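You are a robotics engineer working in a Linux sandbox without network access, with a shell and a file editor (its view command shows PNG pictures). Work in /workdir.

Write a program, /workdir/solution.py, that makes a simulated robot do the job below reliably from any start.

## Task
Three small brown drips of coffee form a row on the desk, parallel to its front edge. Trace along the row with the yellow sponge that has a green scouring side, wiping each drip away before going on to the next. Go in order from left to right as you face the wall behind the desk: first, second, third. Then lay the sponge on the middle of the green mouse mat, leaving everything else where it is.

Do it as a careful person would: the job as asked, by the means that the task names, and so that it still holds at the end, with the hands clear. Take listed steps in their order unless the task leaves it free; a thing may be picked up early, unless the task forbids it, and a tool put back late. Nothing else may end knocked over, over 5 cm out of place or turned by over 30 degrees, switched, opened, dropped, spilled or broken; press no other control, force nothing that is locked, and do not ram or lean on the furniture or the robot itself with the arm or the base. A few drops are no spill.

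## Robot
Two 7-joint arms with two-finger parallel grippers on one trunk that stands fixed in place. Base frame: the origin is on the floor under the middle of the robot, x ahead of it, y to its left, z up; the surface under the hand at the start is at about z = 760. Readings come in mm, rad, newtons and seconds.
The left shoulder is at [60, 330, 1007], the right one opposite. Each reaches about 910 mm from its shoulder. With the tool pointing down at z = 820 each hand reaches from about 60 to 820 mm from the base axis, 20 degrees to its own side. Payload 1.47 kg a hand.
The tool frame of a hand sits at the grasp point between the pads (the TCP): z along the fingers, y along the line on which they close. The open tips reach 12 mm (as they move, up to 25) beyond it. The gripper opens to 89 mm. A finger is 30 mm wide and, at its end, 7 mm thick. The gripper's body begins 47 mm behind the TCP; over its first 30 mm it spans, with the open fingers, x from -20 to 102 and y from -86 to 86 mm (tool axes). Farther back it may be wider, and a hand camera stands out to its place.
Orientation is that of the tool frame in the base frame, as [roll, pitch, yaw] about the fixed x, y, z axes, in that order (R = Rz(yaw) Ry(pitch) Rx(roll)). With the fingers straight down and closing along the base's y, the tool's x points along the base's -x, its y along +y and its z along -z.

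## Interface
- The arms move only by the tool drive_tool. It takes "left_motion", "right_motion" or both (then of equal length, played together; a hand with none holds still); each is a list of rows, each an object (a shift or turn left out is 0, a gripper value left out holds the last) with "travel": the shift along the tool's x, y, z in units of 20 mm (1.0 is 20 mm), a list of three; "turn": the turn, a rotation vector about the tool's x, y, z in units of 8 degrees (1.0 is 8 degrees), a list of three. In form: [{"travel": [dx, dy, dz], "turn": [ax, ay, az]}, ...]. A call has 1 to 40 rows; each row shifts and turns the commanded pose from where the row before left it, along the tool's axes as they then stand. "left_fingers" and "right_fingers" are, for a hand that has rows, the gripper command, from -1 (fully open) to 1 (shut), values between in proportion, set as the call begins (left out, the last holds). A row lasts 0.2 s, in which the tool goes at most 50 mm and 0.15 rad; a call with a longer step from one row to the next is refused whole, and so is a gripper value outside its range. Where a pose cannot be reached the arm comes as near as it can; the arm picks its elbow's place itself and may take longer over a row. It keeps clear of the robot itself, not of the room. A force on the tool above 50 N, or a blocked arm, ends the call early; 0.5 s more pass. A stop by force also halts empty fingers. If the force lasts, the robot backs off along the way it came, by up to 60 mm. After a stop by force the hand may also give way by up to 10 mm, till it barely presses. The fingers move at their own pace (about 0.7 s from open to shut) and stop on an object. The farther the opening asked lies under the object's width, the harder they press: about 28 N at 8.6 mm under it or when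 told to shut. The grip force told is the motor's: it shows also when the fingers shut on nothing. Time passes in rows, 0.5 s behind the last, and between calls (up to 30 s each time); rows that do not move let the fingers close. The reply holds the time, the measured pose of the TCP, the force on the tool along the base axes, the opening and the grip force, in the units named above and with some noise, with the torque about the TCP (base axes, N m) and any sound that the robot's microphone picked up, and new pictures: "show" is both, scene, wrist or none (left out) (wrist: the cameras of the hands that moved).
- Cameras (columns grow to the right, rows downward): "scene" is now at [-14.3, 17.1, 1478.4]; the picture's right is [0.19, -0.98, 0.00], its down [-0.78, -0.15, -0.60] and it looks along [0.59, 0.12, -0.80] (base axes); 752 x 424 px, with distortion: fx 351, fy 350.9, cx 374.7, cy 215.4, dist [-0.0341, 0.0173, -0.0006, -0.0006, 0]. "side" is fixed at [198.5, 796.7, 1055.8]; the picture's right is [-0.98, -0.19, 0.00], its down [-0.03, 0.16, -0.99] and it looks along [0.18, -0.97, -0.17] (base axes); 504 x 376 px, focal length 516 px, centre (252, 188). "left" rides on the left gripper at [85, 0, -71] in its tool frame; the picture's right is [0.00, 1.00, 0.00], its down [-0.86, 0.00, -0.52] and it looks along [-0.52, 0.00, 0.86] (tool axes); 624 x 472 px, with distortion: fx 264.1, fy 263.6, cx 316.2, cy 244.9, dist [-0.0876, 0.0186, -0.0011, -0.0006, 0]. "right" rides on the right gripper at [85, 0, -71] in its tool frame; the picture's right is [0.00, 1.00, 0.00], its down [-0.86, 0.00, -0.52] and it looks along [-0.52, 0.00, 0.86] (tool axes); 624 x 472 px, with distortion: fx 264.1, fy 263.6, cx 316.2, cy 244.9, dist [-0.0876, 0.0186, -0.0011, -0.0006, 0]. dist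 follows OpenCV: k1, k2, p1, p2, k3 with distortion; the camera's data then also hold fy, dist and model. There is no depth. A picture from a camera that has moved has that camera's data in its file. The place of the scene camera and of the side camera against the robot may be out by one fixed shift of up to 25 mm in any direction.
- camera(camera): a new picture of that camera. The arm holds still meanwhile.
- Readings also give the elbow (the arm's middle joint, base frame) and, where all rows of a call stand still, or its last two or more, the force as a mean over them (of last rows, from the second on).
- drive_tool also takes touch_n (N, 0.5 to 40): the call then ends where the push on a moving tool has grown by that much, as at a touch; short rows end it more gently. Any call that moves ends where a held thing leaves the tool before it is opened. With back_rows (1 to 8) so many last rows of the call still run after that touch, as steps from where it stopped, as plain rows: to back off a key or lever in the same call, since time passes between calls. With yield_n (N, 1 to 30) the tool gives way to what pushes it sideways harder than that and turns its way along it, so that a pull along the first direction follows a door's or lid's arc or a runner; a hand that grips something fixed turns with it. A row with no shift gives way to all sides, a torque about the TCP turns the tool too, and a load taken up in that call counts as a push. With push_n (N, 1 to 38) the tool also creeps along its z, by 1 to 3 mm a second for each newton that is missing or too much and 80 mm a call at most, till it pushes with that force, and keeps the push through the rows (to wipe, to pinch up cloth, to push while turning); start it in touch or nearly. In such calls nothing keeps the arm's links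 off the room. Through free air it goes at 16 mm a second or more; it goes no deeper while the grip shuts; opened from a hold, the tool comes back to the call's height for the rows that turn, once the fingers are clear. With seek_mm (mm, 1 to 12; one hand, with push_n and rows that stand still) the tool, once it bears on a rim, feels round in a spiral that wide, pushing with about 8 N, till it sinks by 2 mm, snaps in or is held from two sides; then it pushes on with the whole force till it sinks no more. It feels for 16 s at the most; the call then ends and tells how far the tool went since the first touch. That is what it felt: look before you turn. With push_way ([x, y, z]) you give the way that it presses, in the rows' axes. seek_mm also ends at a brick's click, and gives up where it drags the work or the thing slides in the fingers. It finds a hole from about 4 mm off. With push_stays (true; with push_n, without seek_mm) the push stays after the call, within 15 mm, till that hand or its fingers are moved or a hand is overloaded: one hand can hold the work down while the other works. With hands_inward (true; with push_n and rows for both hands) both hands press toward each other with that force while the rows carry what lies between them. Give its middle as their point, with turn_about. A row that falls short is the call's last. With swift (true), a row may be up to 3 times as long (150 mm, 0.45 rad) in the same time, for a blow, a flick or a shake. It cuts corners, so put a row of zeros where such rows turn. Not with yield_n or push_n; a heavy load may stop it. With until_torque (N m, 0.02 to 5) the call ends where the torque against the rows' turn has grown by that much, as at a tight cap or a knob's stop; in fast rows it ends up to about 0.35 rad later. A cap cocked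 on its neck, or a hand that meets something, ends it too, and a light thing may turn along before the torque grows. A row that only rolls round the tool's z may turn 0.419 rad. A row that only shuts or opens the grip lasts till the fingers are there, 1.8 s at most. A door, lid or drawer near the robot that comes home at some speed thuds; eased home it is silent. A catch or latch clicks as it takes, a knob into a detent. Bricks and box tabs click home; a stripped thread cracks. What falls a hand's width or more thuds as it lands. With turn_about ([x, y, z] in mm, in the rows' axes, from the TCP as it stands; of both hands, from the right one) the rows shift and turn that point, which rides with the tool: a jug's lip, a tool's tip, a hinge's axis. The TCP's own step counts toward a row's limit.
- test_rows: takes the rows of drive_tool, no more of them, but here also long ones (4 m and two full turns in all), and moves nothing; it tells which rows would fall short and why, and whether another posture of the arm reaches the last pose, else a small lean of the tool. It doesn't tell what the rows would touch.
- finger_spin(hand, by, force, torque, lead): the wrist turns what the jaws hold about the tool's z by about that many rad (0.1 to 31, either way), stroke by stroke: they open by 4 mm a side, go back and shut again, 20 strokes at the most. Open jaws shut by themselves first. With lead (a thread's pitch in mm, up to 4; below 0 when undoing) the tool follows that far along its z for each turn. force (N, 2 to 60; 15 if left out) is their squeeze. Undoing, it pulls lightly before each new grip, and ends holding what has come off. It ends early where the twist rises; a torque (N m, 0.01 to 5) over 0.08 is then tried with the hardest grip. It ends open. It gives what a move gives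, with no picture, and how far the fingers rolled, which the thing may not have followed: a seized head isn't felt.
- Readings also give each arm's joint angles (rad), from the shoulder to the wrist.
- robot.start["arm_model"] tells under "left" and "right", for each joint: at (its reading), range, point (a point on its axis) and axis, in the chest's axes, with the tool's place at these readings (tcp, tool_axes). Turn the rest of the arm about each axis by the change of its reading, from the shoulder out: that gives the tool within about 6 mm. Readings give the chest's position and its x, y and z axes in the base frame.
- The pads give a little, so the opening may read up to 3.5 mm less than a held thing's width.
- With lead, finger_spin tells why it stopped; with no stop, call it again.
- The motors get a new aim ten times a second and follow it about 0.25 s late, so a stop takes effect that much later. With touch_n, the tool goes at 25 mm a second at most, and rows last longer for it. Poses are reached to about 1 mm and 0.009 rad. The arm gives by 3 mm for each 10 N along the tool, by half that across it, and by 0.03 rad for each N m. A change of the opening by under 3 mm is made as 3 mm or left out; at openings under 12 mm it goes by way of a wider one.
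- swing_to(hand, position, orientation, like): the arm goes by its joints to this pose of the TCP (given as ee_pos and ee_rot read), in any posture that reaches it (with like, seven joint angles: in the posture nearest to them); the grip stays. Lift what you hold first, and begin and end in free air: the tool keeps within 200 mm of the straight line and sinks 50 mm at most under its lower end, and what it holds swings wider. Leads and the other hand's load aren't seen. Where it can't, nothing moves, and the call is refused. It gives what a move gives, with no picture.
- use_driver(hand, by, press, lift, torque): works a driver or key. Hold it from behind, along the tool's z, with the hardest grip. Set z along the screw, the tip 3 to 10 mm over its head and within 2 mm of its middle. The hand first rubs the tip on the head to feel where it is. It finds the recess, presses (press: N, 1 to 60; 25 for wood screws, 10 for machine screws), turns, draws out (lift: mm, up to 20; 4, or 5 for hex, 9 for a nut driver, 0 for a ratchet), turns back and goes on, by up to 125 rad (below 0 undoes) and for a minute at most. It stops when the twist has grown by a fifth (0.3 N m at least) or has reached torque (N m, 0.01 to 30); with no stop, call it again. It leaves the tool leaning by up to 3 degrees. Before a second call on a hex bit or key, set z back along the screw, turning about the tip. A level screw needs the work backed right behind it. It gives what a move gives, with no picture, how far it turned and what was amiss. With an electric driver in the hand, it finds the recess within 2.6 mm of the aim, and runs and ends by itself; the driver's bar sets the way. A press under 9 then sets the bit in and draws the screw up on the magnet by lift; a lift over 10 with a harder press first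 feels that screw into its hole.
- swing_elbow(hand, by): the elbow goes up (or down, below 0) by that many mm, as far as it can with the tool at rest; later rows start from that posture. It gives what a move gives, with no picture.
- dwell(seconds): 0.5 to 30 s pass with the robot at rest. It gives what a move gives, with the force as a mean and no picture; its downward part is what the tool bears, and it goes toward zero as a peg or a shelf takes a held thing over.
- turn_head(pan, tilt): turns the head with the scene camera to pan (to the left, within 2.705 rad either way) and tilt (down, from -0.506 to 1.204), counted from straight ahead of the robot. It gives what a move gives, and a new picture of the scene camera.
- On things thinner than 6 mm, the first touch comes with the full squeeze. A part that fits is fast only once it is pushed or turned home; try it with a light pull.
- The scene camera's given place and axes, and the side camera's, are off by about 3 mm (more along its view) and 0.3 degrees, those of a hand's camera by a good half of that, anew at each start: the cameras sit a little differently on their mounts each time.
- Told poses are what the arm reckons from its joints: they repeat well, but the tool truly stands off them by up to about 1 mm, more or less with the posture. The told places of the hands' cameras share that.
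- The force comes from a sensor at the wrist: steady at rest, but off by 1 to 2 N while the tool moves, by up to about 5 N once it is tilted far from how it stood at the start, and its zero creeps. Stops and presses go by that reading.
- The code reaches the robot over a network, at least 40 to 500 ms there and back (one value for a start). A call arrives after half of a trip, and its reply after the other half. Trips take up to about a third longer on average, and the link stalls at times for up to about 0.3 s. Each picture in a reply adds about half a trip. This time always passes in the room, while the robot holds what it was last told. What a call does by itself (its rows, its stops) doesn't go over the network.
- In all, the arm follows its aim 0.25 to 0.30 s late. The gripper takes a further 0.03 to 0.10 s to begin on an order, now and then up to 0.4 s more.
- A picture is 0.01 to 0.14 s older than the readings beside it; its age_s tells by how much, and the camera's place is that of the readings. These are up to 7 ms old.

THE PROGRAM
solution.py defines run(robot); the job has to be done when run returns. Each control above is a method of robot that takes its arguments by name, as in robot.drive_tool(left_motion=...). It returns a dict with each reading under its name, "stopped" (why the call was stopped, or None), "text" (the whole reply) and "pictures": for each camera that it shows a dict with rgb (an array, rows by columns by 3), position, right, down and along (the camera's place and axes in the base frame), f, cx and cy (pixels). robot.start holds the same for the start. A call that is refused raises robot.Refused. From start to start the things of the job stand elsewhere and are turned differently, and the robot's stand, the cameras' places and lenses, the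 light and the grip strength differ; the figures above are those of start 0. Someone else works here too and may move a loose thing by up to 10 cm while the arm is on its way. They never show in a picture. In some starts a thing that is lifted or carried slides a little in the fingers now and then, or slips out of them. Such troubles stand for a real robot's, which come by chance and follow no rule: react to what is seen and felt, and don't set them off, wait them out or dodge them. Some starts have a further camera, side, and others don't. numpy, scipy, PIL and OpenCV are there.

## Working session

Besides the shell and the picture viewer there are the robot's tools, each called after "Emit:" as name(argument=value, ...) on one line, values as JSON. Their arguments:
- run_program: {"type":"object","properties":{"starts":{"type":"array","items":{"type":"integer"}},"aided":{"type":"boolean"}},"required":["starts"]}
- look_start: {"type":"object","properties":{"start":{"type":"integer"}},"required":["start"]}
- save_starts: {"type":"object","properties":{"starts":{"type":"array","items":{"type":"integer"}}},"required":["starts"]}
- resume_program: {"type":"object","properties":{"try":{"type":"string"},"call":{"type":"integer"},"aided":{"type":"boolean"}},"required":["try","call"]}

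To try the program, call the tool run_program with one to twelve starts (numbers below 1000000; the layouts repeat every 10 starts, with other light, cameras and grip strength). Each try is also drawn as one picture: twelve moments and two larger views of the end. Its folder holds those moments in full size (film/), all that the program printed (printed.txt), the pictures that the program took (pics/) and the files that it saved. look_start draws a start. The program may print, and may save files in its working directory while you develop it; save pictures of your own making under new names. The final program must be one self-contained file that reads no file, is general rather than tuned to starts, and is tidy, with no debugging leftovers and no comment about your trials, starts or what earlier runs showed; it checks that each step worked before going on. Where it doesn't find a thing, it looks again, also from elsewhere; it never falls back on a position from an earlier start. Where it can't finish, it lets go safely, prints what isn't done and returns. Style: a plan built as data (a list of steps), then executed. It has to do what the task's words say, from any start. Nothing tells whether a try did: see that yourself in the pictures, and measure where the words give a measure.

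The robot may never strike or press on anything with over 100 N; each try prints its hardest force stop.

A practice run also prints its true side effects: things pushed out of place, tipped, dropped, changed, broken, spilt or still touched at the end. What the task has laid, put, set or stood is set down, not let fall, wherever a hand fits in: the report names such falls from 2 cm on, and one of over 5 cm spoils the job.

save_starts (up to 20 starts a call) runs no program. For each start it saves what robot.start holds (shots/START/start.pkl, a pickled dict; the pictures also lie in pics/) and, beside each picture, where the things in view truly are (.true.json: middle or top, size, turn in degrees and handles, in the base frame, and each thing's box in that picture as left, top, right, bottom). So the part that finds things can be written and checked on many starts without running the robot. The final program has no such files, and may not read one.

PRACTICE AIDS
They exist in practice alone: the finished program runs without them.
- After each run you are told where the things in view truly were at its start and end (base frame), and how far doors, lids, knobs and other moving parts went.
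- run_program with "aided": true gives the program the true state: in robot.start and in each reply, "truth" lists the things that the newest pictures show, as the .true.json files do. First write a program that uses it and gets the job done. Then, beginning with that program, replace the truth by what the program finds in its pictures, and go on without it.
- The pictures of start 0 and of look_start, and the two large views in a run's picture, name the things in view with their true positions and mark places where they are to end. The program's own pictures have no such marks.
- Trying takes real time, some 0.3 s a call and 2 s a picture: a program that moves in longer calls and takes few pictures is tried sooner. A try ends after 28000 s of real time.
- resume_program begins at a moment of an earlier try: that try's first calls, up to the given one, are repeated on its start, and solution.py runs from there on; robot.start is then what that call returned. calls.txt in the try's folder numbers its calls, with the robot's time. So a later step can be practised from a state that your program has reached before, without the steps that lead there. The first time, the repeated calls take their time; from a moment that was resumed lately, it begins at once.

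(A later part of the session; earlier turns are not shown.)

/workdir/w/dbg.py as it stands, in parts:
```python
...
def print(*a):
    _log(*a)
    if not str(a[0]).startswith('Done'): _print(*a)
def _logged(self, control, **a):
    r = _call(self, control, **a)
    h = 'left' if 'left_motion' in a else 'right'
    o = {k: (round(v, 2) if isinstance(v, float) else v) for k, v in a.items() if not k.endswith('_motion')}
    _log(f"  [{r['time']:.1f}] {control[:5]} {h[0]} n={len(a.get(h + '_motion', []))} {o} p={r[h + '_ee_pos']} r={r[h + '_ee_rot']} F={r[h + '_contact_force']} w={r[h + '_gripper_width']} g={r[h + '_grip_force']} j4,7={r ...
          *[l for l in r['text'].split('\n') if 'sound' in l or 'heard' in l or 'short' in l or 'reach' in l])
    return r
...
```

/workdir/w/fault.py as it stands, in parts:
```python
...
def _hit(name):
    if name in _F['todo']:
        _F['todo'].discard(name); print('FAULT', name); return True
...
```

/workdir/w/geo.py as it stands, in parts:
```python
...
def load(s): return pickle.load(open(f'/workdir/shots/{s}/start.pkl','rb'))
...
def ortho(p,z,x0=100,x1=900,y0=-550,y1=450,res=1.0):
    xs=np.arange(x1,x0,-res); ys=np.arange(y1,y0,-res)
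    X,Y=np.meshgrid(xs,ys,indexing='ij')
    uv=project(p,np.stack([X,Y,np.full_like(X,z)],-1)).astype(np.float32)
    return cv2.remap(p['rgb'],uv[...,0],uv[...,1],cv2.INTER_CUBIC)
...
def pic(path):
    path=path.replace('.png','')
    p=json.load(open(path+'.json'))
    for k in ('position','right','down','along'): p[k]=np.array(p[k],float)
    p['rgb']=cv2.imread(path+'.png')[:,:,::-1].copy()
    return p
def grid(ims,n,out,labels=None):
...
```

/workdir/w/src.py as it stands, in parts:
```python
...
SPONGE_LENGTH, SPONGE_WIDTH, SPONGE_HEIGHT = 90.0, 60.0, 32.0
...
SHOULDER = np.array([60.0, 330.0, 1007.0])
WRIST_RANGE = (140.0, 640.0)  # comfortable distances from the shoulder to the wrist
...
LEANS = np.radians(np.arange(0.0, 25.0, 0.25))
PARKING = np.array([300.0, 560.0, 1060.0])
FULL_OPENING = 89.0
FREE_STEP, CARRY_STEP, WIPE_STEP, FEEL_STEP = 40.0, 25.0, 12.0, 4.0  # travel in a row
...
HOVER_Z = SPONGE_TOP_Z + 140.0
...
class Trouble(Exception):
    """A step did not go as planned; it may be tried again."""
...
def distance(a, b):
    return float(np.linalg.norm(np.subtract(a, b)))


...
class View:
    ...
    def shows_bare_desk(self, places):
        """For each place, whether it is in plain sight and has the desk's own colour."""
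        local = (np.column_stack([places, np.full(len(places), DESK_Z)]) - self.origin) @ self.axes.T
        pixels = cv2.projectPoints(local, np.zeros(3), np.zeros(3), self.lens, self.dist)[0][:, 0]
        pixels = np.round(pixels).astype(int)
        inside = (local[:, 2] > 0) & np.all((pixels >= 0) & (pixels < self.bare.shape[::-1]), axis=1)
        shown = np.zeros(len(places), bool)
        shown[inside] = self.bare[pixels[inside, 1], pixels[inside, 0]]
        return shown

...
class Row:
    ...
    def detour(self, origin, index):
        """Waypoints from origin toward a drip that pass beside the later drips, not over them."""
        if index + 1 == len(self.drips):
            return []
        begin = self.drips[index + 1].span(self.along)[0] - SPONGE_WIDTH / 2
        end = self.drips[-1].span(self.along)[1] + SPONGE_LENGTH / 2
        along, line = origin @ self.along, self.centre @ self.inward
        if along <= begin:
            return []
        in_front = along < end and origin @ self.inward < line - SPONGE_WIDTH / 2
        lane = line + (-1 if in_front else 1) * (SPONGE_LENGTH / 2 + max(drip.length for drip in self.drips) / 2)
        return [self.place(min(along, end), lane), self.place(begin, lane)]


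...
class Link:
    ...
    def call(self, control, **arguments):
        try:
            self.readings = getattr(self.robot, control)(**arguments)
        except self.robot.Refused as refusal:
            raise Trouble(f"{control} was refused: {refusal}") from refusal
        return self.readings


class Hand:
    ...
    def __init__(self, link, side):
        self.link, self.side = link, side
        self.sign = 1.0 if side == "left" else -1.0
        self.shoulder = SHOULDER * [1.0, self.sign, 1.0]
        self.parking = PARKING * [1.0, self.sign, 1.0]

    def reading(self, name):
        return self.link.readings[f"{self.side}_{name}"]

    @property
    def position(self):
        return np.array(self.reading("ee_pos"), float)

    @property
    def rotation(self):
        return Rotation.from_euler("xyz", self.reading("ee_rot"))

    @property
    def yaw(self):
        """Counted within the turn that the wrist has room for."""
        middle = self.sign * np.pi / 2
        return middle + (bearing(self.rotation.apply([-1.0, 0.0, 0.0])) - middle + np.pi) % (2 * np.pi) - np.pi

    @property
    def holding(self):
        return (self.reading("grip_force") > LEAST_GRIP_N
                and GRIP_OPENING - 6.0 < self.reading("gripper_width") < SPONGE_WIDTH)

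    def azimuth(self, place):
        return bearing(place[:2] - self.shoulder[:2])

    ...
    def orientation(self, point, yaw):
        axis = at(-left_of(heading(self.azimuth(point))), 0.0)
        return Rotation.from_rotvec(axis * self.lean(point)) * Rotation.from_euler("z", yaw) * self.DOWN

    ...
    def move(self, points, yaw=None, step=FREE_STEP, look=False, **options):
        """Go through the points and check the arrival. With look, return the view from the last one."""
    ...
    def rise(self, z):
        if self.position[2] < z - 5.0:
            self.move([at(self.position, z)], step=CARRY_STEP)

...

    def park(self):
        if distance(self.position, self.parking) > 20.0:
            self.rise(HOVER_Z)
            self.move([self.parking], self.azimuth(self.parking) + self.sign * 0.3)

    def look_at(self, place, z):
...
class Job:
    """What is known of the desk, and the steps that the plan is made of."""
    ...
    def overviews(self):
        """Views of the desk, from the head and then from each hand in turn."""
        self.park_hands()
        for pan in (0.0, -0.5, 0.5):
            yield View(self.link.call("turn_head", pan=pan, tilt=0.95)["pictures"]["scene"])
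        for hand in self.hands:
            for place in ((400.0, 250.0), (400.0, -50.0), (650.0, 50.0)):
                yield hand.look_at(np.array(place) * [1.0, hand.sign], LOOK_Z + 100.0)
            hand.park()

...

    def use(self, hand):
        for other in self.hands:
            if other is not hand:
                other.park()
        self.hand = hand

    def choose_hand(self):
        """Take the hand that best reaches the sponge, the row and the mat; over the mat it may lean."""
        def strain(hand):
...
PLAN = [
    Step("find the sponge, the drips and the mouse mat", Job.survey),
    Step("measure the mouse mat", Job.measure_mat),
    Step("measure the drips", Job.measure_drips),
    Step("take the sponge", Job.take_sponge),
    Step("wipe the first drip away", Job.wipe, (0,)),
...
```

View /workdir/runs/011_start0/film.png

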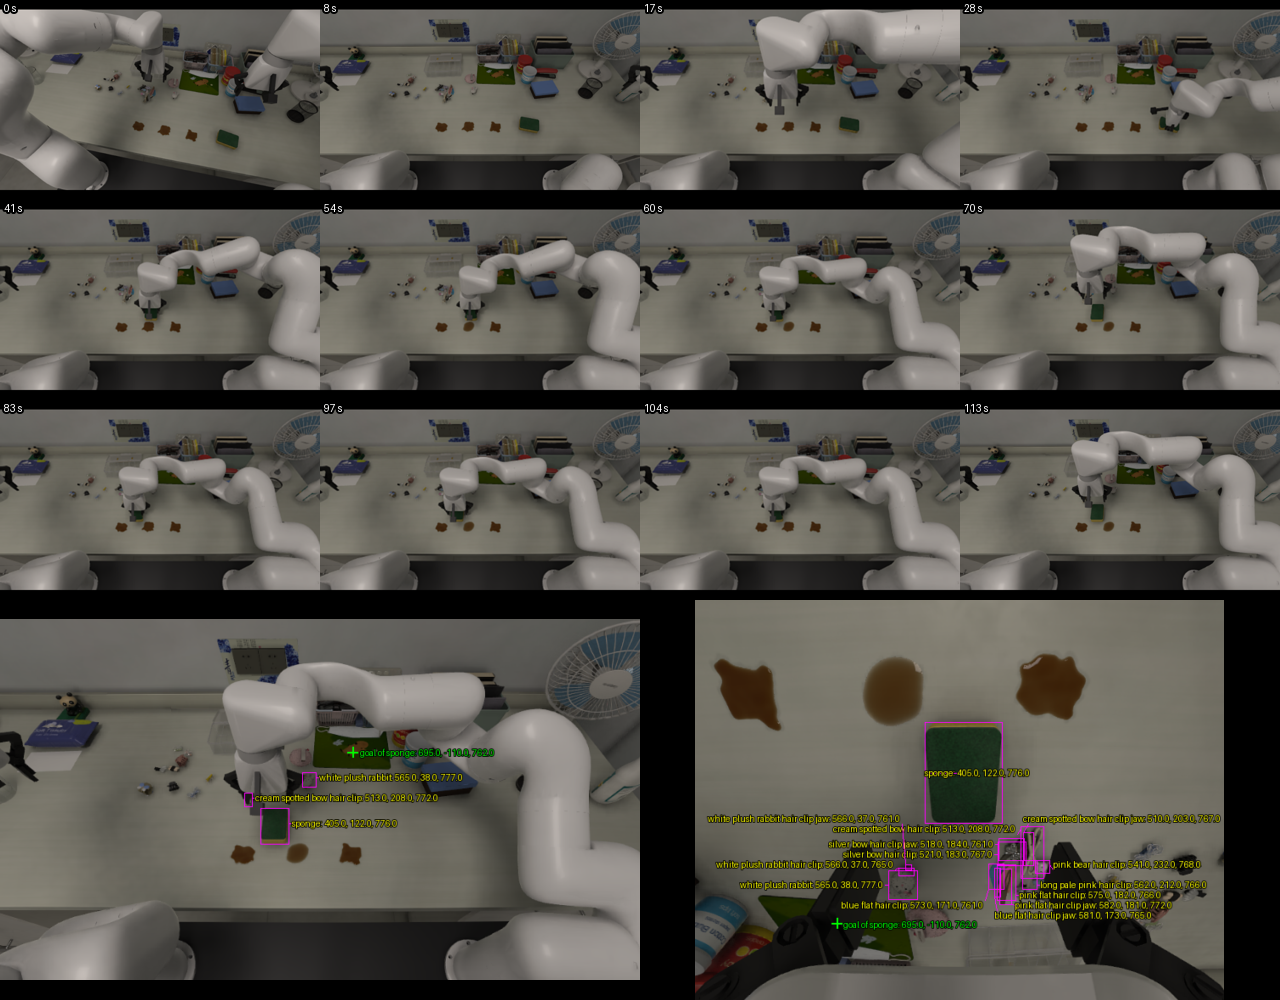

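```bash
cd /workdir && grep -m1 'out of reach' runs/011_start0/log.txt | cut -c130-900; head -c 1200 runs/011_start0/calls.txt; echo; python - <<'E'
import sys; sys.path.insert(0,'w')
from geo import *
s=load(0)
m=s['arm_model']
for side in ('left','right'):
    print(side, {k:v for k,v in m[side].items() if k!='joints'})
    for j in m[side]['joints']: print('  ',j)
for i in range(22):
    s=load(i); print(i, s['left_joint angles'], s['right_joint angles'], np.round(s['right_ee_pos']), np.round(s['right_elbow']))
E
```

```text
ht hand out of reach, approached as far as the arm can: row 5 (row 5: joint 1 at its end (1 is at the shoulder); short by 24.0 mm and 0.0 rad)
1 3.0 s drive_tool
2 6.6 s drive_tool
3 8.0 s turn_head
4 12.9 s drive_tool
5 16.9 s drive_tool
6 21.4 s drive_tool
7 23.1 s drive_tool
8 26.1 s drive_tool
9 28.2 s drive_tool
10 29.6 s drive_tool
11 35.4 s drive_tool
12 37.4 s drive_tool
13 39.4 s drive_tool
14 41.4 s drive_tool
15 43.4 s drive_tool
16 44.5 s drive_tool
17 46.3 s drive_tool
18 47.5 s drive_tool
19 49.3 s drive_tool
20 52.2 s drive_tool
21 54.4 s drive_tool
22 55.6 s drive_tool
23 57.4 s drive_tool
24 59.7 s drive_tool
25 61.5 s drive_tool
26 63.3 s drive_tool
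27 65.3 s drive_tool
28 66.6 s drive_tool
29 68.4 s drive_tool
30 69.4 s drive_tool
31 70.4 s drive_tool
32 72.1 s drive_tool
33 75.0 s drive_tool
34 77.2 s drive_tool
35 78.4 s drive_tool
36 79.4 s drive_tool
37 81.5 s drive_tool
38 83.3 s drive_tool
39 85.1 s drive_tool
40 86.9 s drive_tool
41 88.3 s drive_tool
42 89.7 s drive_tool
43 91.2 s drive_tool
44 92.2 s drive_tool
45 94.0 s drive_tool
46 97.0 s drive_tool
47 99.2 s drive_tool
48 100.3 s drive_tool
49 101.7 s drive_tool
50 104.0 s drive_tool
51 105.8 s drive_tool
52 107.6 s drive_tool
53 109.5 s drive_tool
54 110.9 s drive_tool
55 112.5 s drive_tool

left {'at': [0.29932, -0.01676, 0.11275, 2.0382, 0.00244, 1.11945, -2.73022], 'range': [[-3.05433, 3.05433], [-2.02458, 2.05949], [-3.05433, 3.05433], [-0.05236, 3.15905], [-3.05433, 3.05433], [-1.65806, 3.10669], [-3.05433, 3.05433]], 'point': [[60.0, 330.0, 0.0], [60.0, 330.0, 0.0], [55.3, 331.4, 293.0], [103.4, 310.4, 293.8], [416.9, 173.5, 214.4], [416.9, 173.5, 214.4], [486.6, 143.1, 117.4]], 'axis': [[0.0, 0.0, -1.0], [0.2949, 0.9555, 0.0], [0.016, -0.0049, -0.9999], [0.4006, 0.9163, 0.0019], [-0.8251, 0.3598, 0.4357], [0.3996, 0.9167, -0.0004], [-0.0003, 0.0006, 1.0]], 'slides': [False, False, False, False, False, False, False], 'tcp': [486.6, 143.0, -32.4], 'tool_axes': [[-1.0, -0.0002, -0.0003], [-0.0002, 1.0, -0.0006], [0.0003, -0.0006, -1.0]]}Traceback (most recent call last):
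  File "<stdin>", line 7, in <module>
KeyError: 'joints'
```

```bash
cd /workdir && python - <<'E'
import sys; sys.path.insert(0,'w')
from geo import *
s=load(0)
m=s['arm_model']
print(m['right'])
for i in range(40):
    s=load(i); print(i, s['left_joint angles'], s['right_joint angles'], np.round(s['left_ee_pos']),np.round(s['right_ee_pos']), round(s['left_ee_rot'][2],1), round(s['right_ee_rot'][2],1))
E
```

```text
{'at': [1.30708, -0.70633, -0.75852, 2.20435, -0.466, 1.50168, -2.41903], 'range': [[-3.05433, 3.05433], [-2.02458, 2.05949], [-3.05433, 3.05433], [-0.05236, 3.15905], [-3.05433, 3.05433], [-1.65806, 3.10669], [-3.05433, 3.05433]], 'point': [[60.0, -330.0, 0.0], [60.0, -330.0, 0.0], [10.4, -513.6, 222.9], [52.9, -495.0, 247.6], [336.7, -293.2, 292.5], [336.7, -293.2, 292.5], [393.9, -243.4, 195.4]], 'axis': [[0.0, 0.0, 1.0], [-0.9654, 0.2606, 0.0], [-0.1691, -0.6266, 0.7608], [-0.5644, 0.6944, 0.4465], [0.7513, 0.6561, -0.0707], [-0.6579, 0.7531, -0.0019], [-0.0001, -0.0025, -1.0]], 'slides': [False, False, False, False, False, False, False], 'tcp': [393.9, -243.8, 45.6], 'tool_axes': [[-1.0, 0.0045, 0.0], [0.0045, 1.0, -0.0025], [-0.0001, -0.0025, -1.0]]}
0 [0.3, -0.017, 0.113, 2.039, 0.002, 1.119, -2.73] [1.307, -0.707, -0.759, 2.204, -0.466, 1.501, -2.419] [487. 143. 975.] [ 394. -244. 1052.] -3.1 3.1
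1 [0.682, -0.3, -0.257, 2.091, -0.079, 1.342, -2.688] [-1.033, 0.667, 1.464, 1.716, -0.675, 1.391, -2.595] [ 425.  183. 1053.] [ 587. -285.  985.] 3.1 3.1
2 [0.682, -0.29, -0.258, 2.154, -0.077, 1.271, -2.686] [1.445, -0.485, -0.843, 2.046, -0.36, 1.44, -2.428] [ 426.  180. 1028.] [ 426. -183. 1064.] 3.1 3.1
3 [0.682, -0.26, -0.251, 2.171, -0.068, 1.225, -2.679] [1.368, -0.606, -0.787, 2.119, -0.417, 1.484, -2.423] [ 430.  172. 1013.] [ 409. -216. 1064.] 3.1 3.1
4 [0.639, -0.438, -0.284, 2.201, -0.122, 1.365, -2.738] [0.981, -0.19, -0.459, 1.948, -0.086, 1.365, -2.595] [ 402.  230. 1053.] [ 443. -134. 1062.] -3.1 3.1
5 [1.457, -0.597, -1.075, 2.162, -0.536, 1.328, -2.536] [0.738, -0.138, -0.232, 2.051, -0.033, 1.225, -2.623] [462. 269. 999.] [ 446. -124. 1014.] -3.1 -3.1
6 [-0.438, 0.517, 0.932, 1.553, -0.426, 1.286, -2.588] [1.316, -0.698, -0.764, 2.204, -0.463, 1.491, -2.419] [612. 169. 972.] [ 396. -240. 1051.] -3.1 3.1
7 [1.381, -0.358, -1.119, 2.159, -0.353, 1.168, -2.709] [1.213, -0.211, -0.696, 2.133, -0.147, 1.176, -2.557] [484. 268. 975.] [ 441. -139.  994.] 3.1 -3.1
8 [0.899, -0.449, -0.674, 2.133, -0.281, 1.375, -2.813] [0.459, -0.047, 0.073, 2.079, 0.003, 1.112, -2.609] [ 440.  302. 1049.] [452. -98. 972.] 3.1 -3.1
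9 [0.597, -0.531, -0.29, 2.215, -0.145, 1.442, -2.775] [0.862, -0.29, -0.199, 2.061, -0.058, 1.367, -2.459] [ 383.  260. 1070.] [ 379.  -97. 1062.] -3.1 3.1
10 [0.651, -0.138, -0.305, 2.168, -0.047, 1.105, -2.772] [1.473, -0.709, -1.049, 2.182, -0.611, 1.4, -2.473] [467. 190. 973.] [ 449. -277. 1004.] 3.1 -3.1
11 [1.539, -0.536, -1.159, 2.164, -0.517, 1.251, -2.527] [1.428, -0.471, -0.86, 2.136, -0.363, 1.34, -2.431] [472. 251. 980.] [ 426. -180. 1029.] 3.1 -3.1
12 [2.154, -0.56, -1.696, 1.749, -0.571, 1.353, -2.569] [1.372, -0.204, -1.005, 2.138, -0.19, 1.122, -2.681] [572. 241. 995.] [ 478. -198.  973.] -3.1 3.1
13 [0.693, -0.182, -0.225, 2.169, -0.051, 1.152, -2.658] [1.456, -0.346, -0.911, 2.166, -0.291, 1.206, -2.463] [439. 148. 988.] [ 436. -155.  995.] 3.1 3.1
14 [1.777, -0.723, -1.44, 1.958, -0.735, 1.365, -2.576] [0.997, -0.194, -0.489, 2.077, -0.096, 1.237, -2.594] [536. 323. 971.] [ 442. -138. 1018.] -3.1 3.1
15 [0.672, -0.328, -0.262, 2.094, -0.086, 1.365, -2.7] [1.484, -0.421, -0.876, 2.019, -0.325, 1.407, -2.435] [ 421.  193. 1060.] [ 433. -165. 1059.] 3.1 3.1
16 [0.717, -0.15, -0.211, 1.936, -0.031, 1.353, -2.627] [1.278, -0.803, -0.705, 2.182, -0.487, 1.62, -2.423] [ 446.  126. 1059.] [ 376. -270. 1078.] -3.1 3.1
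17 [0.675, -0.309, -0.265, 2.197, -0.086, 1.244, -2.693] [1.471, -0.447, -0.869, 2.046, -0.342, 1.405, -2.429] [ 423.  187. 1017.] [ 430. -171. 1055.] 3.1 -3.1
18 [1.232, -0.735, -0.942, 2.271, -0.583, 1.391, -2.59] [0.698, -0.124, -0.188, 2.028, -0.026, 1.237, -2.621] [ 426.  321. 1001.] [ 447. -119. 1018.] 3.1 3.1
19 [0.661, -0.356, -0.279, 2.244, -0.103, 1.239, -2.71] [1.492, -0.393, -0.876, 1.974, -0.302, 1.431, -2.443] [ 416.  204. 1015.] [ 435. -158. 1070.] -3.1 3.1
20 [0.684, -0.29, -0.258, 2.129, -0.077, 1.293, -2.684] [1.332, -0.394, -1.073, 2.124, -0.367, 1.236, -2.724] [ 426.  179. 1036.] [ 482. -282.  996.] -3.1 -3.1
21 [0.698, -0.243, -0.243, 2.04, -0.059, 1.337, -2.665] [1.443, -0.396, -0.887, 2.133, -0.318, 1.281, -2.449] [ 434.  161. 1053.] [ 434. -165. 1016.] 3.1 3.1
22 [1.258, -0.564, -0.883, 2.161, -0.433, 1.381, -2.594] [0.175, -0.031, 0.061, 2.047, 0.002, 1.127, -2.908] [ 440.  271. 1030.] [ 509. -222.  978.] -3.1 3.1
23 [1.304, -0.337, -0.88, 2.077, -0.269, 1.293, -2.615] [1.511, -0.358, -0.901, 1.984, -0.283, 1.391, -2.447] [ 460.  207. 1026.] [ 439. -148. 1059.] 3.1 3.1
24 [1.813, -0.785, -1.398, 1.775, -0.77, 1.546, -2.632] [0.744, -0.14, -0.234, 2.004, -0.033, 1.272, -2.62] [ 551.  355. 1021.] [ 446. -122. 1031.] -3.1 3.1
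25 [0.663, -0.37, -0.283, 2.217, -0.105, 1.283, -2.712] [0.935, -0.168, -0.428, 2.082, -0.073, 1.213, -2.602] [ 414.  208. 1028.] [ 443. -131. 1010.] -3.1 -3.1
26 [0.684, -0.237, -0.244, 2.18, -0.061, 1.194, -2.672] [-1.068, 0.627, 1.449, 1.777, -0.642, 1.333, -2.616] [ 432.  165. 1003.] [ 580. -287.  974.] -3.1 -3.1
27 [1.436, -0.592, -1.021, 2.089, -0.503, 1.412, -2.555] [1.073, -0.393, -0.394, 2.082, -0.148, 1.424, -2.414] [ 460.  271. 1032.] [ 371. -124. 1076.] 3.1 -3.1
28 [-1.152, -0.401, 0.92, 2.246, 0.346, 1.169, 2.731] [0.096, 0.155, 0.503, 1.834, -0.08, 1.173, -2.517] [458. 379. 975.] [493. -54. 981.] -3.1 3.1
29 [1.058, -0.496, -0.581, 2.103, -0.265, 1.468, -2.58] [0.464, -0.03, 0.086, 2.039, 0.003, 1.131, -2.594] [ 406.  223. 1078.] [454. -88. 979.] 3.1 -3.1
30 [0.698, -0.237, -0.239, 2.018, -0.058, 1.354, -2.663] [1.436, -0.438, -0.888, 2.175, -0.351, 1.272, -2.436] [ 434.  159. 1059.] [ 429. -174. 1008.] 3.1 3.1
31 [0.672, -0.349, -0.272, 2.154, -0.094, 1.325, -2.705] [1.443, -0.407, -0.876, 2.108, -0.319, 1.314, -2.447] [ 418.  199. 1044.] [ 432. -166. 1027.] 3.1 3.1
32 [0.927, -0.422, -0.48, 2.082, -0.19, 1.442, -2.632] [1.489, -0.412, -0.885, 2.026, -0.323, 1.393, -2.433] [ 412.  212. 1078.] [ 434. -162. 1054.] 3.1 3.1
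33 [0.703, -0.195, -0.225, 2.044, -0.045, 1.288, -2.648] [1.464, -0.442, -0.848, 1.983, -0.33, 1.466, -2.438] [ 440.  144. 1037.] [ 430. -173. 1078.] 3.1 3.1
34 [1.566, -0.517, -1.173, 2.149, -0.501, 1.25, -2.525] [-0.515, 0.461, 0.874, 1.553, -0.358, 1.297, -2.735] [475. 244. 982.] [ 621. -230.  986.] 3.1 3.1
35 [1.628, -0.463, -1.19, 2.053, -0.445, 1.299, -2.536] [1.492, -0.4, -0.881, 1.998, -0.311, 1.414, -2.44] [ 484.  226. 1007.] [ 435. -160. 1062.] -3.1 3.1
36 [0.07, 0.168, 0.433, 1.812, -0.077, 1.178, -2.615] [1.288, -0.773, -0.714, 2.168, -0.478, 1.602, -2.424] [522.  94. 982.] [ 382. -263. 1078.] -3.1 3.1
37 [0.934, -0.403, -0.48, 2.07, -0.183, 1.438, -2.628] [0.817, -0.145, -0.305, 2.016, -0.045, 1.267, -2.613] [ 414.  206. 1078.] [ 446. -124. 1028.] 3.1 -3.1
38 [-0.979, -0.426, 0.833, 2.126, 0.321, 1.325, 2.868] [0.456, -0.028, 0.099, 2.011, 0.003, 1.157, -2.588] [ 459.  326. 1030.] [455. -85. 988.] -3.1 3.1
39 [1.457, -0.71, -0.81, 2.094, -0.492, 1.581, -2.361] [0.524, -0.056, 0.014, 2.035, 0.002, 1.162, -2.606] [ 402.  229. 1078.] [453. -96. 991.] 3.1 -3.1
```

```bash
cd /workdir && cat > w/p_post.py <<'E'

def run(robot):
    job = Job(robot); h = job.hands[0]
    def show(n):
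        t = job.link.readings['text']
        print(f"  {n:6s}", np.round(h.position).astype(int), np.round(h.reading('joint angles'), 2), np.round(h.reading('elbow')).astype(int), 'SHORT' if 'out of reach' in t else '')
    def go(n, p, yaw):
        try: h.move([np.array(p, float)], yaw)
        except Trouble as t: print('   ', t)
        show(n)
    def tour():
        go('mat', (670, -100, 1030), 0); go('drips', (300, 70, 1030), 0); go('hover', (333, -250, 932), -1.8); go('low', (333, -250, 840), -1.8)
        go('lane', (403, -50, 840), 0); go('lane', (403, 46, 840), 0); go('up', (403, 46, 932), 0); go('down', (403, 46, 840), 0); go('lane', (403, 130, 840), 0); go('d1', (326, 300, 840), 0); go('d3', (326, -110, 840), 0)
        go('mat', (700, -100, 850), 0); go('mat', (634, -100, 1030), 0); h.park(); show('park')
    job.hands[1].park(); show('start'); h.park(); show('park'); tour()
    for like in ([0.3, -0.2, 0, 2.1, 0, 1.2, -2.8], [-1.3, 0.5, 1.7, 2.1, -0.5, 1.4, -2.6]):
        go('front', (420, -250, 1060), 0)
        r = job.link.call('swing_to', hand='right', position=h.position.tolist(), orientation=h.reading('ee_rot'), like=like); print(like, r['time'], r['stopped'], r['text'][:100].replace('\n', ' ')); show('swing')
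        tour()
E
cat w/src.py w/p_post.py > solution.py
```

```text
(no output)
```

Emit:
run_program(starts=[0], aided=true)

```text
start 0: the program ran to its end; ended at 131 s after 48 calls; force stops 0; side effects: none; picture: runs/012_start0/film.png
truly, at the start (base frame, mm): sponge middle [333.0, -250.0, 776.0]; green mouse mat top [695.0, -110.0, 762.0], turned -90.0 degrees; silver bow hair clip middle [521.0, 183.0, 767.0], turned -33.0 degrees; cream spotted bow hair clip middle [513.0, 208.0, 772.0], turned -2.0 degrees; cream spotted bow hair clip jaw middle [510.0, 203.0, 767.0], turned to -0.0 degrees (shut 0.0, open 24.0); silver bow hair clip jaw middle [518.0, 184.0, 761.0], turned to -0.0 degrees (shut 0.0, open 24.0); pink flat hair clip jaw middle [582.0, 181.0, 772.0], turned to -0.0 degrees (shut 0.0, open 26.0); pink flat hair clip middle [575.0, 182.0, 766.0], turned 171.0 degrees; pink bear hair clip middle [541.0, 232.0, 768.0], turned -89.0 degrees; long pale pink hair clip middle [562.0, 212.0, 766.0], turned 1.0 degrees; blue flat hair clip jaw middle [581.0, 173.0, 765.0], turned to -0.0 degrees (shut 0.0, open 26.0); blue flat hair clip middle [573.0, 171.0, 761.0], turned -167.0 degrees; lilac flower hair clip middle [591.0, 211.0, 773.0], turned 12.0 degrees; long pale pink hair clip jaw middle [561.0, 212.0, 761.0], turned to -0.0 degrees (shut 0.0, open 24.0); white plush rabbit middle [565.0, 38.0, 777.0]; lilac flower hair clip jaw middle [590.0, 211.0, 767.0], turned to -0.0 degrees (shut 0.0, open 24.0)
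truly, at the end (base frame, mm): sponge middle [333.0, -250.0, 776.0]; green mouse mat top [695.0, -110.0, 762.0], turned -90.0 degrees; blue butterfly claw hair clip jaw middle [536.0, 522.0, 781.0], turned to -0.0 degrees (shut 0.0, open 52.0); pen pot middle [550.0, -640.0, 809.0], turned -90.0 degrees; blue butterfly claw hair clip middle [536.0, 522.0, 767.0], turned -115.0 degrees; black claw hair clip jaw middle [548.0, 444.0, 774.0], turned to -0.0 degrees (shut 0.0, open 52.0); black claw hair clip middle [546.0, 444.0, 765.0], turned -70.0 degrees; blue gift box lid middle [560.0, -378.0, 804.0], turned -82.0 degrees; blue bow hair clip middle [524.0, 373.0, 767.0], turned -32.0 degrees; blue bow hair clip jaw middle [525.0, 375.0, 761.0], turned to -0.0 degrees (shut 0.0, open 24.0); spray bottle middle [520.0, -860.0, 895.0], turned 110.0 degrees; brown gift box middle [560.0, -378.0, 785.0], turned -82.0 degrees; clear shell hair clip middle [621.0, 506.0, 767.0], turned -98.0 degrees; beige bow hair clip middle [620.0, 464.0, 768.0], turned -104.0 degrees
truly, parts that move: cream spotted bow hair clip jaw turns from 0 (shut) to 24 (open) degrees: -0 at the start, -0 to -0 on the way, -0 at the end; silver bow hair clip jaw turns from 0 (shut) to 24 (open) degrees: -0 at the start, -0 to -0 on the way, -0 at the end; pink flat hair clip jaw turns from 0 (shut) to 26 (open) degrees: -0 at the start, -0 to -0 on the way, -0 at the end; blue flat hair clip jaw turns from 0 (shut) to 26 (open) degrees: -0 at the start, -0 to -0 on the way, -0 at the end; long pale pink hair clip jaw turns from 0 (shut) to 24 (open) degrees: -0 at the start, -0 to -0 on the way, -0 at the end; lilac flower hair clip jaw turns from 0 (shut) to 24 (open) degrees: -0 at the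 start, -0 to -0 on the way, -0 at the end; blue butterfly claw hair clip jaw turns from 0 (shut) to 52 (open) degrees: -0 at the start, -0 to -0 on the way, -0 at the end; black claw hair clip jaw turns from 0 (shut) to 52 (open) degrees: -0 at the start, -0 to -0 on the way, -0 at the end
63 1274] 
  low    [ 334 -250  841] [ 0.27 -0.43  0.02  2.86  0.01  0.71 -1.06] [ -12 -349 1295] 
  lane   [402 -50 841] [ 0.6   0.1   0.09  2.32 -0.01  0.72 -2.45] [ 125 -280 1293] 
  lane   [403  46 841] [ 0.69  0.3   0.15  2.05 -0.06  0.8  -2.27] [ 160 -238 1272] 
  up     [403  45 933] [ 0.67  0.16  0.17  1.96 -0.03  1.03 -2.28] [ 130 -263 1288] 
  down   [402  46 840] [ 0.66  0.3   0.18  2.06 -0.07  0.79 -2.26] [ 161 -240 1272] 
  lane   [403 130 840] [ 0.79  0.49  0.16  1.76 -0.1   0.9  -2.15] [ 183 -193 1241] 
  d1     [326 300 840] [ 1.06  0.91  0.2   1.07 -0.17  1.18 -1.9 ] [ 180  -96 1147] 
  d3     [ 324 -111  840] [ 0.61 -0.21  0.08  2.67  0.03  0.68 -2.47] [  50 -332 1304] 
  mat    [ 700 -101  850] [ 0.38  0.87 -0.06  1.09  0.05  1.19 -2.81] [ 301 -238 1155] 
  mat    [ 634 -100 1030] [ 0.43  0.53 -0.07  1.14  0.03  1.47 -2.78] [ 237 -253 1233] 
  park   [ 300 -560 1062] [-0.03 -0.61 -0.54  2.23 -0.3   1.46 -2.54] [ -72 -353 1273] 
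  front  [ 422 -250 1059] [ 0.46 -0.38 -0.2   2.14 -0.08  1.38 -2.85] [  12 -366 1298] 
[-1.3, 0.5, 1.7, 2.1, -0.5, 1.4, -2.6] 93.5 None time: 93.5 left_ee_pos: [299.8, 560.0, 1059.4] left_ee_rot: [3.142, 0.0, -2.075] left_contact_force:
  swing  [ 423 -251 1060] [-1.48  0.89  2.2   2.08 -0.69  1.67 -2.26] [ 121 -534 1215] 
  mat    [ 669  -99 1029] [-0.04  0.96  1.17  0.75 -0.88  1.78 -2.5 ] [ 314 -293 1159] 
  drips  [ 300   70 1030] [-0.46  0.54  1.78  1.88 -0.54  1.41 -1.69] [ 209 -347 1264] 
  hover  [ 332 -250  932] [-1.84  0.99  2.29  2.64 -0.7   1.35 -0.41] [  39 -558 1197] 
  low    [ 333 -250  840] [-1.81  0.86  2.02  2.79 -0.91  1.05 -0.37] [  58 -543 1215] 
  lane   [403 -50 840] [-0.7   0.9   1.54  2.24 -1.03  1.16 -1.74] [ 270 -439 1188] 
  lane   [402  46 840] [-0.31  0.92  1.38  1.98 -0.99  1.19 -1.66] [ 303 -355 1177] 
  up     [404  46 932] [-0.38  0.83  1.56  1.88 -0.86  1.35 -1.73] [ 280 -362 1205] 
  down   [403  46 840] [-0.32  0.92  1.39  1.98 -1.    1.18 -1.65] [ 303 -357 1177] 
  lane   [402 131 840] [ 0.    1.    1.28  1.7  -1.01  1.26 -1.62] [ 314 -279 1153] 
  d1     [328 300 841] [ 0.67  1.19  1.12  1.01 -1.    1.43 -1.6 ] [ 251 -119 1095] 
  d3     [ 325 -109  839] [-1.06  0.95  1.78  2.57 -1.05  1.16 -1.67] [ 219 -507 1186] 
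  mat    [ 701 -100  849] [-0.19  1.21  1.21  1.02 -1.07  1.47 -2.4 ] [ 345 -334 1093] 
  mat    [ 634 -100 1031] [-0.27  0.91  1.36  1.08 -0.9   1.72 -2.36] [ 303 -345 1179] 
  park   [ 299 -560 1062] [-2.27  1.24  2.32  2.14 -0.84  1.94 -1.92] [ -81 -558 1137]
```

```bash
cd /workdir && head -26 runs/012_start0/printed.txt | cut -c1-120
```

```text
  start  [ 394 -244 1052] [ 1.31 -0.71 -0.76  2.2  -0.47  1.5  -2.42] [  53 -495 1255] 
  park   [ 300 -561 1061] [ 0.63 -1.01 -0.84  2.18 -0.69  1.74 -2.11] [-102 -497 1193] 
  mat    [ 670 -100 1028] [ 3.06 -1.09 -1.62  0.74 -1.19  1.88 -2.44] [ 324 -300 1141] 
  drips  [ 300   70 1031] [ 2.85 -0.92 -1.25  1.83 -0.85  1.66 -1.46] [ 287 -346 1199] 
  hover  [ 332 -249  932] [ 1.53 -1.24 -0.95  2.62 -0.88  1.56 -0.23] [  93 -599 1131] 
  low    [ 333 -250  840] [ 1.52 -1.23 -1.24  2.75 -1.13  1.37 -0.2 ] [  95 -602 1122] 
  lane   [403 -50 839] [ 2.46 -1.25 -1.48  2.21 -1.26  1.45 -1.62] [ 308 -464 1104] 
  lane   [403  46 840] [ 2.79 -1.24 -1.57  1.95 -1.25  1.45 -1.55] [ 338 -375 1103] 
  up     [403  46 933] [ 2.79 -1.14 -1.41  1.86 -1.11  1.59 -1.59] [ 325 -371 1137] 
  down   [403  46 839] [ 2.8  -1.23 -1.57  1.95 -1.26  1.45 -1.55] [ 338 -373 1105] 
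  lane   [404 122 840] [ 3.06 -1.29 -1.6   1.7  -1.29  1.51 -1.54] [ 345 -300 1087] SHORT
    the right hand fell short of [326. 300. 840.]
  d1     [404 122 840] [ 3.06 -1.29 -1.6   1.7  -1.29  1.51 -1.54] [ 345 -300 1087] SHORT
  d3     [ 324 -110  840] [ 2.18 -1.35 -1.35  2.55 -1.26  1.5  -1.54] [ 264 -533 1084] 
  mat    [701 -99 849] [ 2.93 -1.36 -1.66  1.   -1.35  1.62 -2.36] [ 352 -339 1065] 
  mat    [ 634 -100 1031] [ 2.86 -1.1  -1.46  1.06 -1.2   1.88 -2.28] [ 323 -351 1146] 
  park   [ 301 -561 1057] [ 1.13 -1.49 -0.75  2.11 -0.98  2.2  -1.74] [ -30 -607 1069] 
  front  [ 419 -250 1061] [ 1.94 -1.21 -0.9   2.05 -0.9   1.93 -2.05] [ 192 -560 1142] 
[0.3, -0.2, 0, 2.1, 0, 1.2, -2.8] 49.3 None time: 49.3 left_ee_pos: [299.9, 560.1, 1059.4] left_ee_rot: [3.141, 0.0, -2.
  swing  [ 420 -250 1060] [ 0.31 -0.38 -0.07  2.15 -0.03  1.37 -2.9 ] [   4 -352 1299] 
  mat    [ 670 -101 1030] [ 0.36  0.74 -0.    0.8   0.    1.6  -2.78] [ 281 -247 1188] 
  drips  [ 300   71 1029] [ 0.73 -0.04  0.3   1.9   0.01  1.28 -2.12] [  78 -293 1302] 
  hover  [ 332 -250  933] [ 0.26 -0.63  0.02  2.7   0.01  1.07 -1.06] [ -66 -363 1274] 
  low    [ 334 -250  841] [ 0.27 -0.43  0.02  2.86  0.01  0.71 -1.06] [ -12 -349 1295] 
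  lane   [402 -50 841] [ 0.6   0.1   0.09  2.32 -0.01  0.72 -2.45] [ 125 -280 1293] 
  lane   [403  46 841] [ 0.69  0.3   0.15  2.05 -0.06  0.8  -2.27] [ 160 -238 1272] 
```

```bash
cd /workdir && cat > w/t2.py <<'E'
import sys,glob,numpy as np,cv2
sys.path.insert(0,'/workdir/w')
from geo import *
def sheet(d,box,out,lo=0,hi=99,n=6):
    ims=[];lab=[]
    for f in sorted(glob.glob(f'/workdir/runs/{d}/pics/*t.png'))[lo:hi]:
        p=pic(f); im=ortho(p,760,*box,res=1.6)
        ims.append(np.clip(im*(170./np.median(p['rgb'])),0,255).astype(np.uint8)); lab.append(f.split('/')[-1][:-4])
    grid(ims,n,out,lab)
if __name__=='__main__':
    sheet('011_start0',(240,480,-140,300),'/workdir/w/a.png',3,18,5)
    sheet('010_start11240',(240,480,-140,300),'/workdir/w/b.png',3,14,5)
    a,b=cv2.imread('/workdir/w/a.png'),cv2.imread('/workdir/w/b.png'); cv2.imwrite('/workdir/w/t.png',np.vstack([a,b]))
E
python w/t2.py
```

```text
(no output)
```

View /workdir/w/t.png

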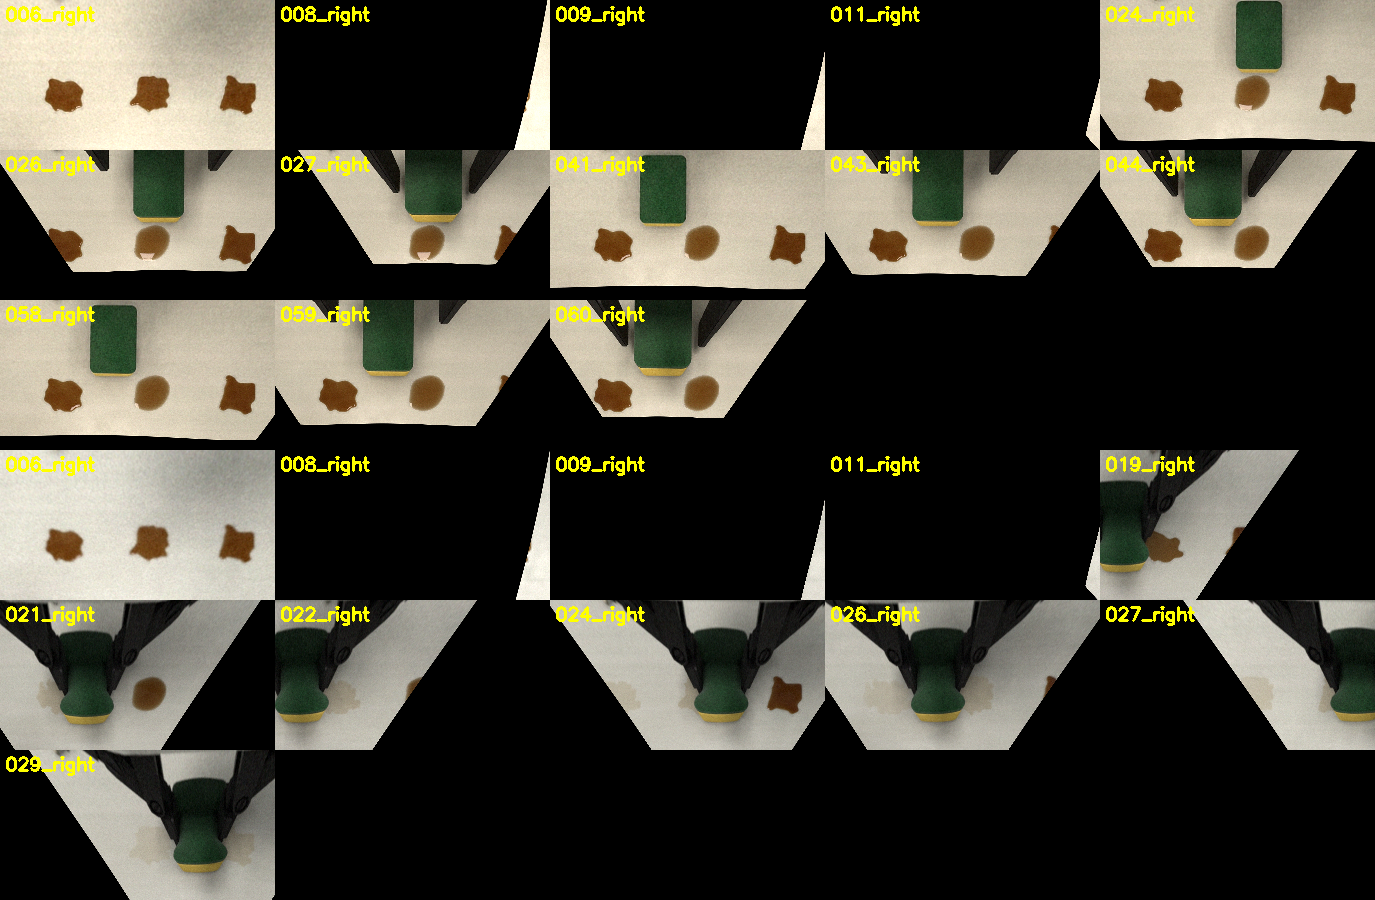

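```bash
cd /workdir && python - <<'E'
s=open('w/src.py').read()
def rep(a,b):
    global s
    assert s.count(a)==1,(s.count(a),a)
    s=s.replace(a,b)
rep('''PARKING = np.array([300.0, 560.0, 1060.0])
''','''READY = np.array([420.0, 300.0, 1060.0])  # in free air in front of the shoulder
PARKING = np.array([300.0, 560.0, 1060.0])  # out of the head's view and the other arm's way
ELBOW_UP = [0.1, -0.4, 0.0, 2.15, 0.0, 1.4, -2.8]  # joint angles that leave every joint room for the work
''')
rep('''        pixels = np.round(pixels).astype(int)
''','''        pixels = np.round(np.clip(pixels, -1e4, 1e4)).astype(int)
''')
rep('''        lane = line + (-1 if in_front else 1) * (SPONGE_LENGTH / 2 + max(drip.length for drip in self.drips) / 2)
''','''        berth = SPONGE_LENGTH / 2 + max(drip.length for drip in self.drips) / 2 + 15.0
        lane = line - berth if in_front else line + berth
''')
rep('''        self.shoulder = SHOULDER * [1.0, self.sign, 1.0]
        self.parking = PARKING * [1.0, self.sign, 1.0]
''','''        self.shoulder, self.ready, self.parking = np.array([SHOULDER, READY, PARKING]) * [1.0, self.sign, 1.0]
''')
rep('''    def azimuth(self, place):
''','''    @property
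    def parked(self):
        return distance(self.position, self.parking) < 20.0

    @property
    def wound_up(self):
        """Whether the upper arm has twisted so far that a shoulder joint may run into its stop."""
        return abs(self.reading("joint angles")[2]) > 1.0

    def azimuth(self, place):
''')
rep('''    def park(self):
        if distance(self.position, self.parking) > 20.0:
            self.rise(HOVER_Z)
            self.move([self.parking], self.azimuth(self.parking) + self.sign * 0.3)
''','''    def resting_yaw(self, place):
        return self.azimuth(place) + self.sign * 0.3

    def get_ready(self):
        """Go to the ready place without turning the wrist, and there swing the elbow up."""
        self.rise(HOVER_Z)
        self.move([self.ready], self.yaw + self.azimuth(self.ready) - self.azimuth(self.position))
        angles = self.orientation(self.ready, self.resting_yaw(self.ready)).as_euler("xyz")
        self.link.call("swing_to", hand=self.side, position=self.ready.tolist(), orientation=angles.tolist(),
                       like=ELBOW_UP)
        if distance(self.position, self.ready) > 10.0:
            raise Trouble(f"the {self.side} arm did not get to its ready posture")

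    def park(self):
        if not self.parked:
            self.get_ready()
            self.move([self.parking], self.resting_yaw(self.parking))
''')
rep('''        for hand in self.hands:
            for place in ((400.0''','''        for hand in self.hands:
            hand.get_ready()
            for place in ((400.0''')
rep('''                other.park()
        self.hand = hand
''','''                other.park()
        self.hand = hand
        if hand.parked or hand.wound_up:
            hand.get_ready()
''')
rep('''    def use(self, hand):
''','''    def use(self, hand):
        """Make a hand the working one, with the other out of its way."""
''')
open('w/src.py','w').write(s)
d=open('w/dbg.py').read()
d=d.replace("h = 'left' if 'left_motion' in a else 'right'","h = a.get('hand') or ('left' if 'left_motion' in a else 'right')")
d=d.replace("if not k.endswith('_motion')}","if not k.endswith('_motion') and k not in ('like', 'position', 'orientation')}")
d=d.replace("j4,7={r[h + '_joint angles'][3]},{r[h + '_joint angles'][6]}","j={np.round(r[h + '_joint angles'], 2).tolist()}")
open('w/dbg.py','w').write(d)
f=open('w/fault.py').read()
f+='''_lay = Job.lay_sponge
def _lay2(self):
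    global WRIST_RANGE
    if _hit('lean'): WRIST_RANGE = (140.0, 590.0)
    _lay(self)
PLAN[7] = PLAN[7]._replace(action=_lay2)
'''
open('w/fault.py','w').write(f)
E
cat > w/f1.py <<'E'
FAULTS = {0: ('drop_row', 'drop_mat'), 6: (), 7: ('lean',), 8: (), 9: ('drop_row',)}
E
cat w/src.py w/dbg.py w/fault.py w/f1.py > solution.py && python -c "import solution"
```

```text
(no output)
```

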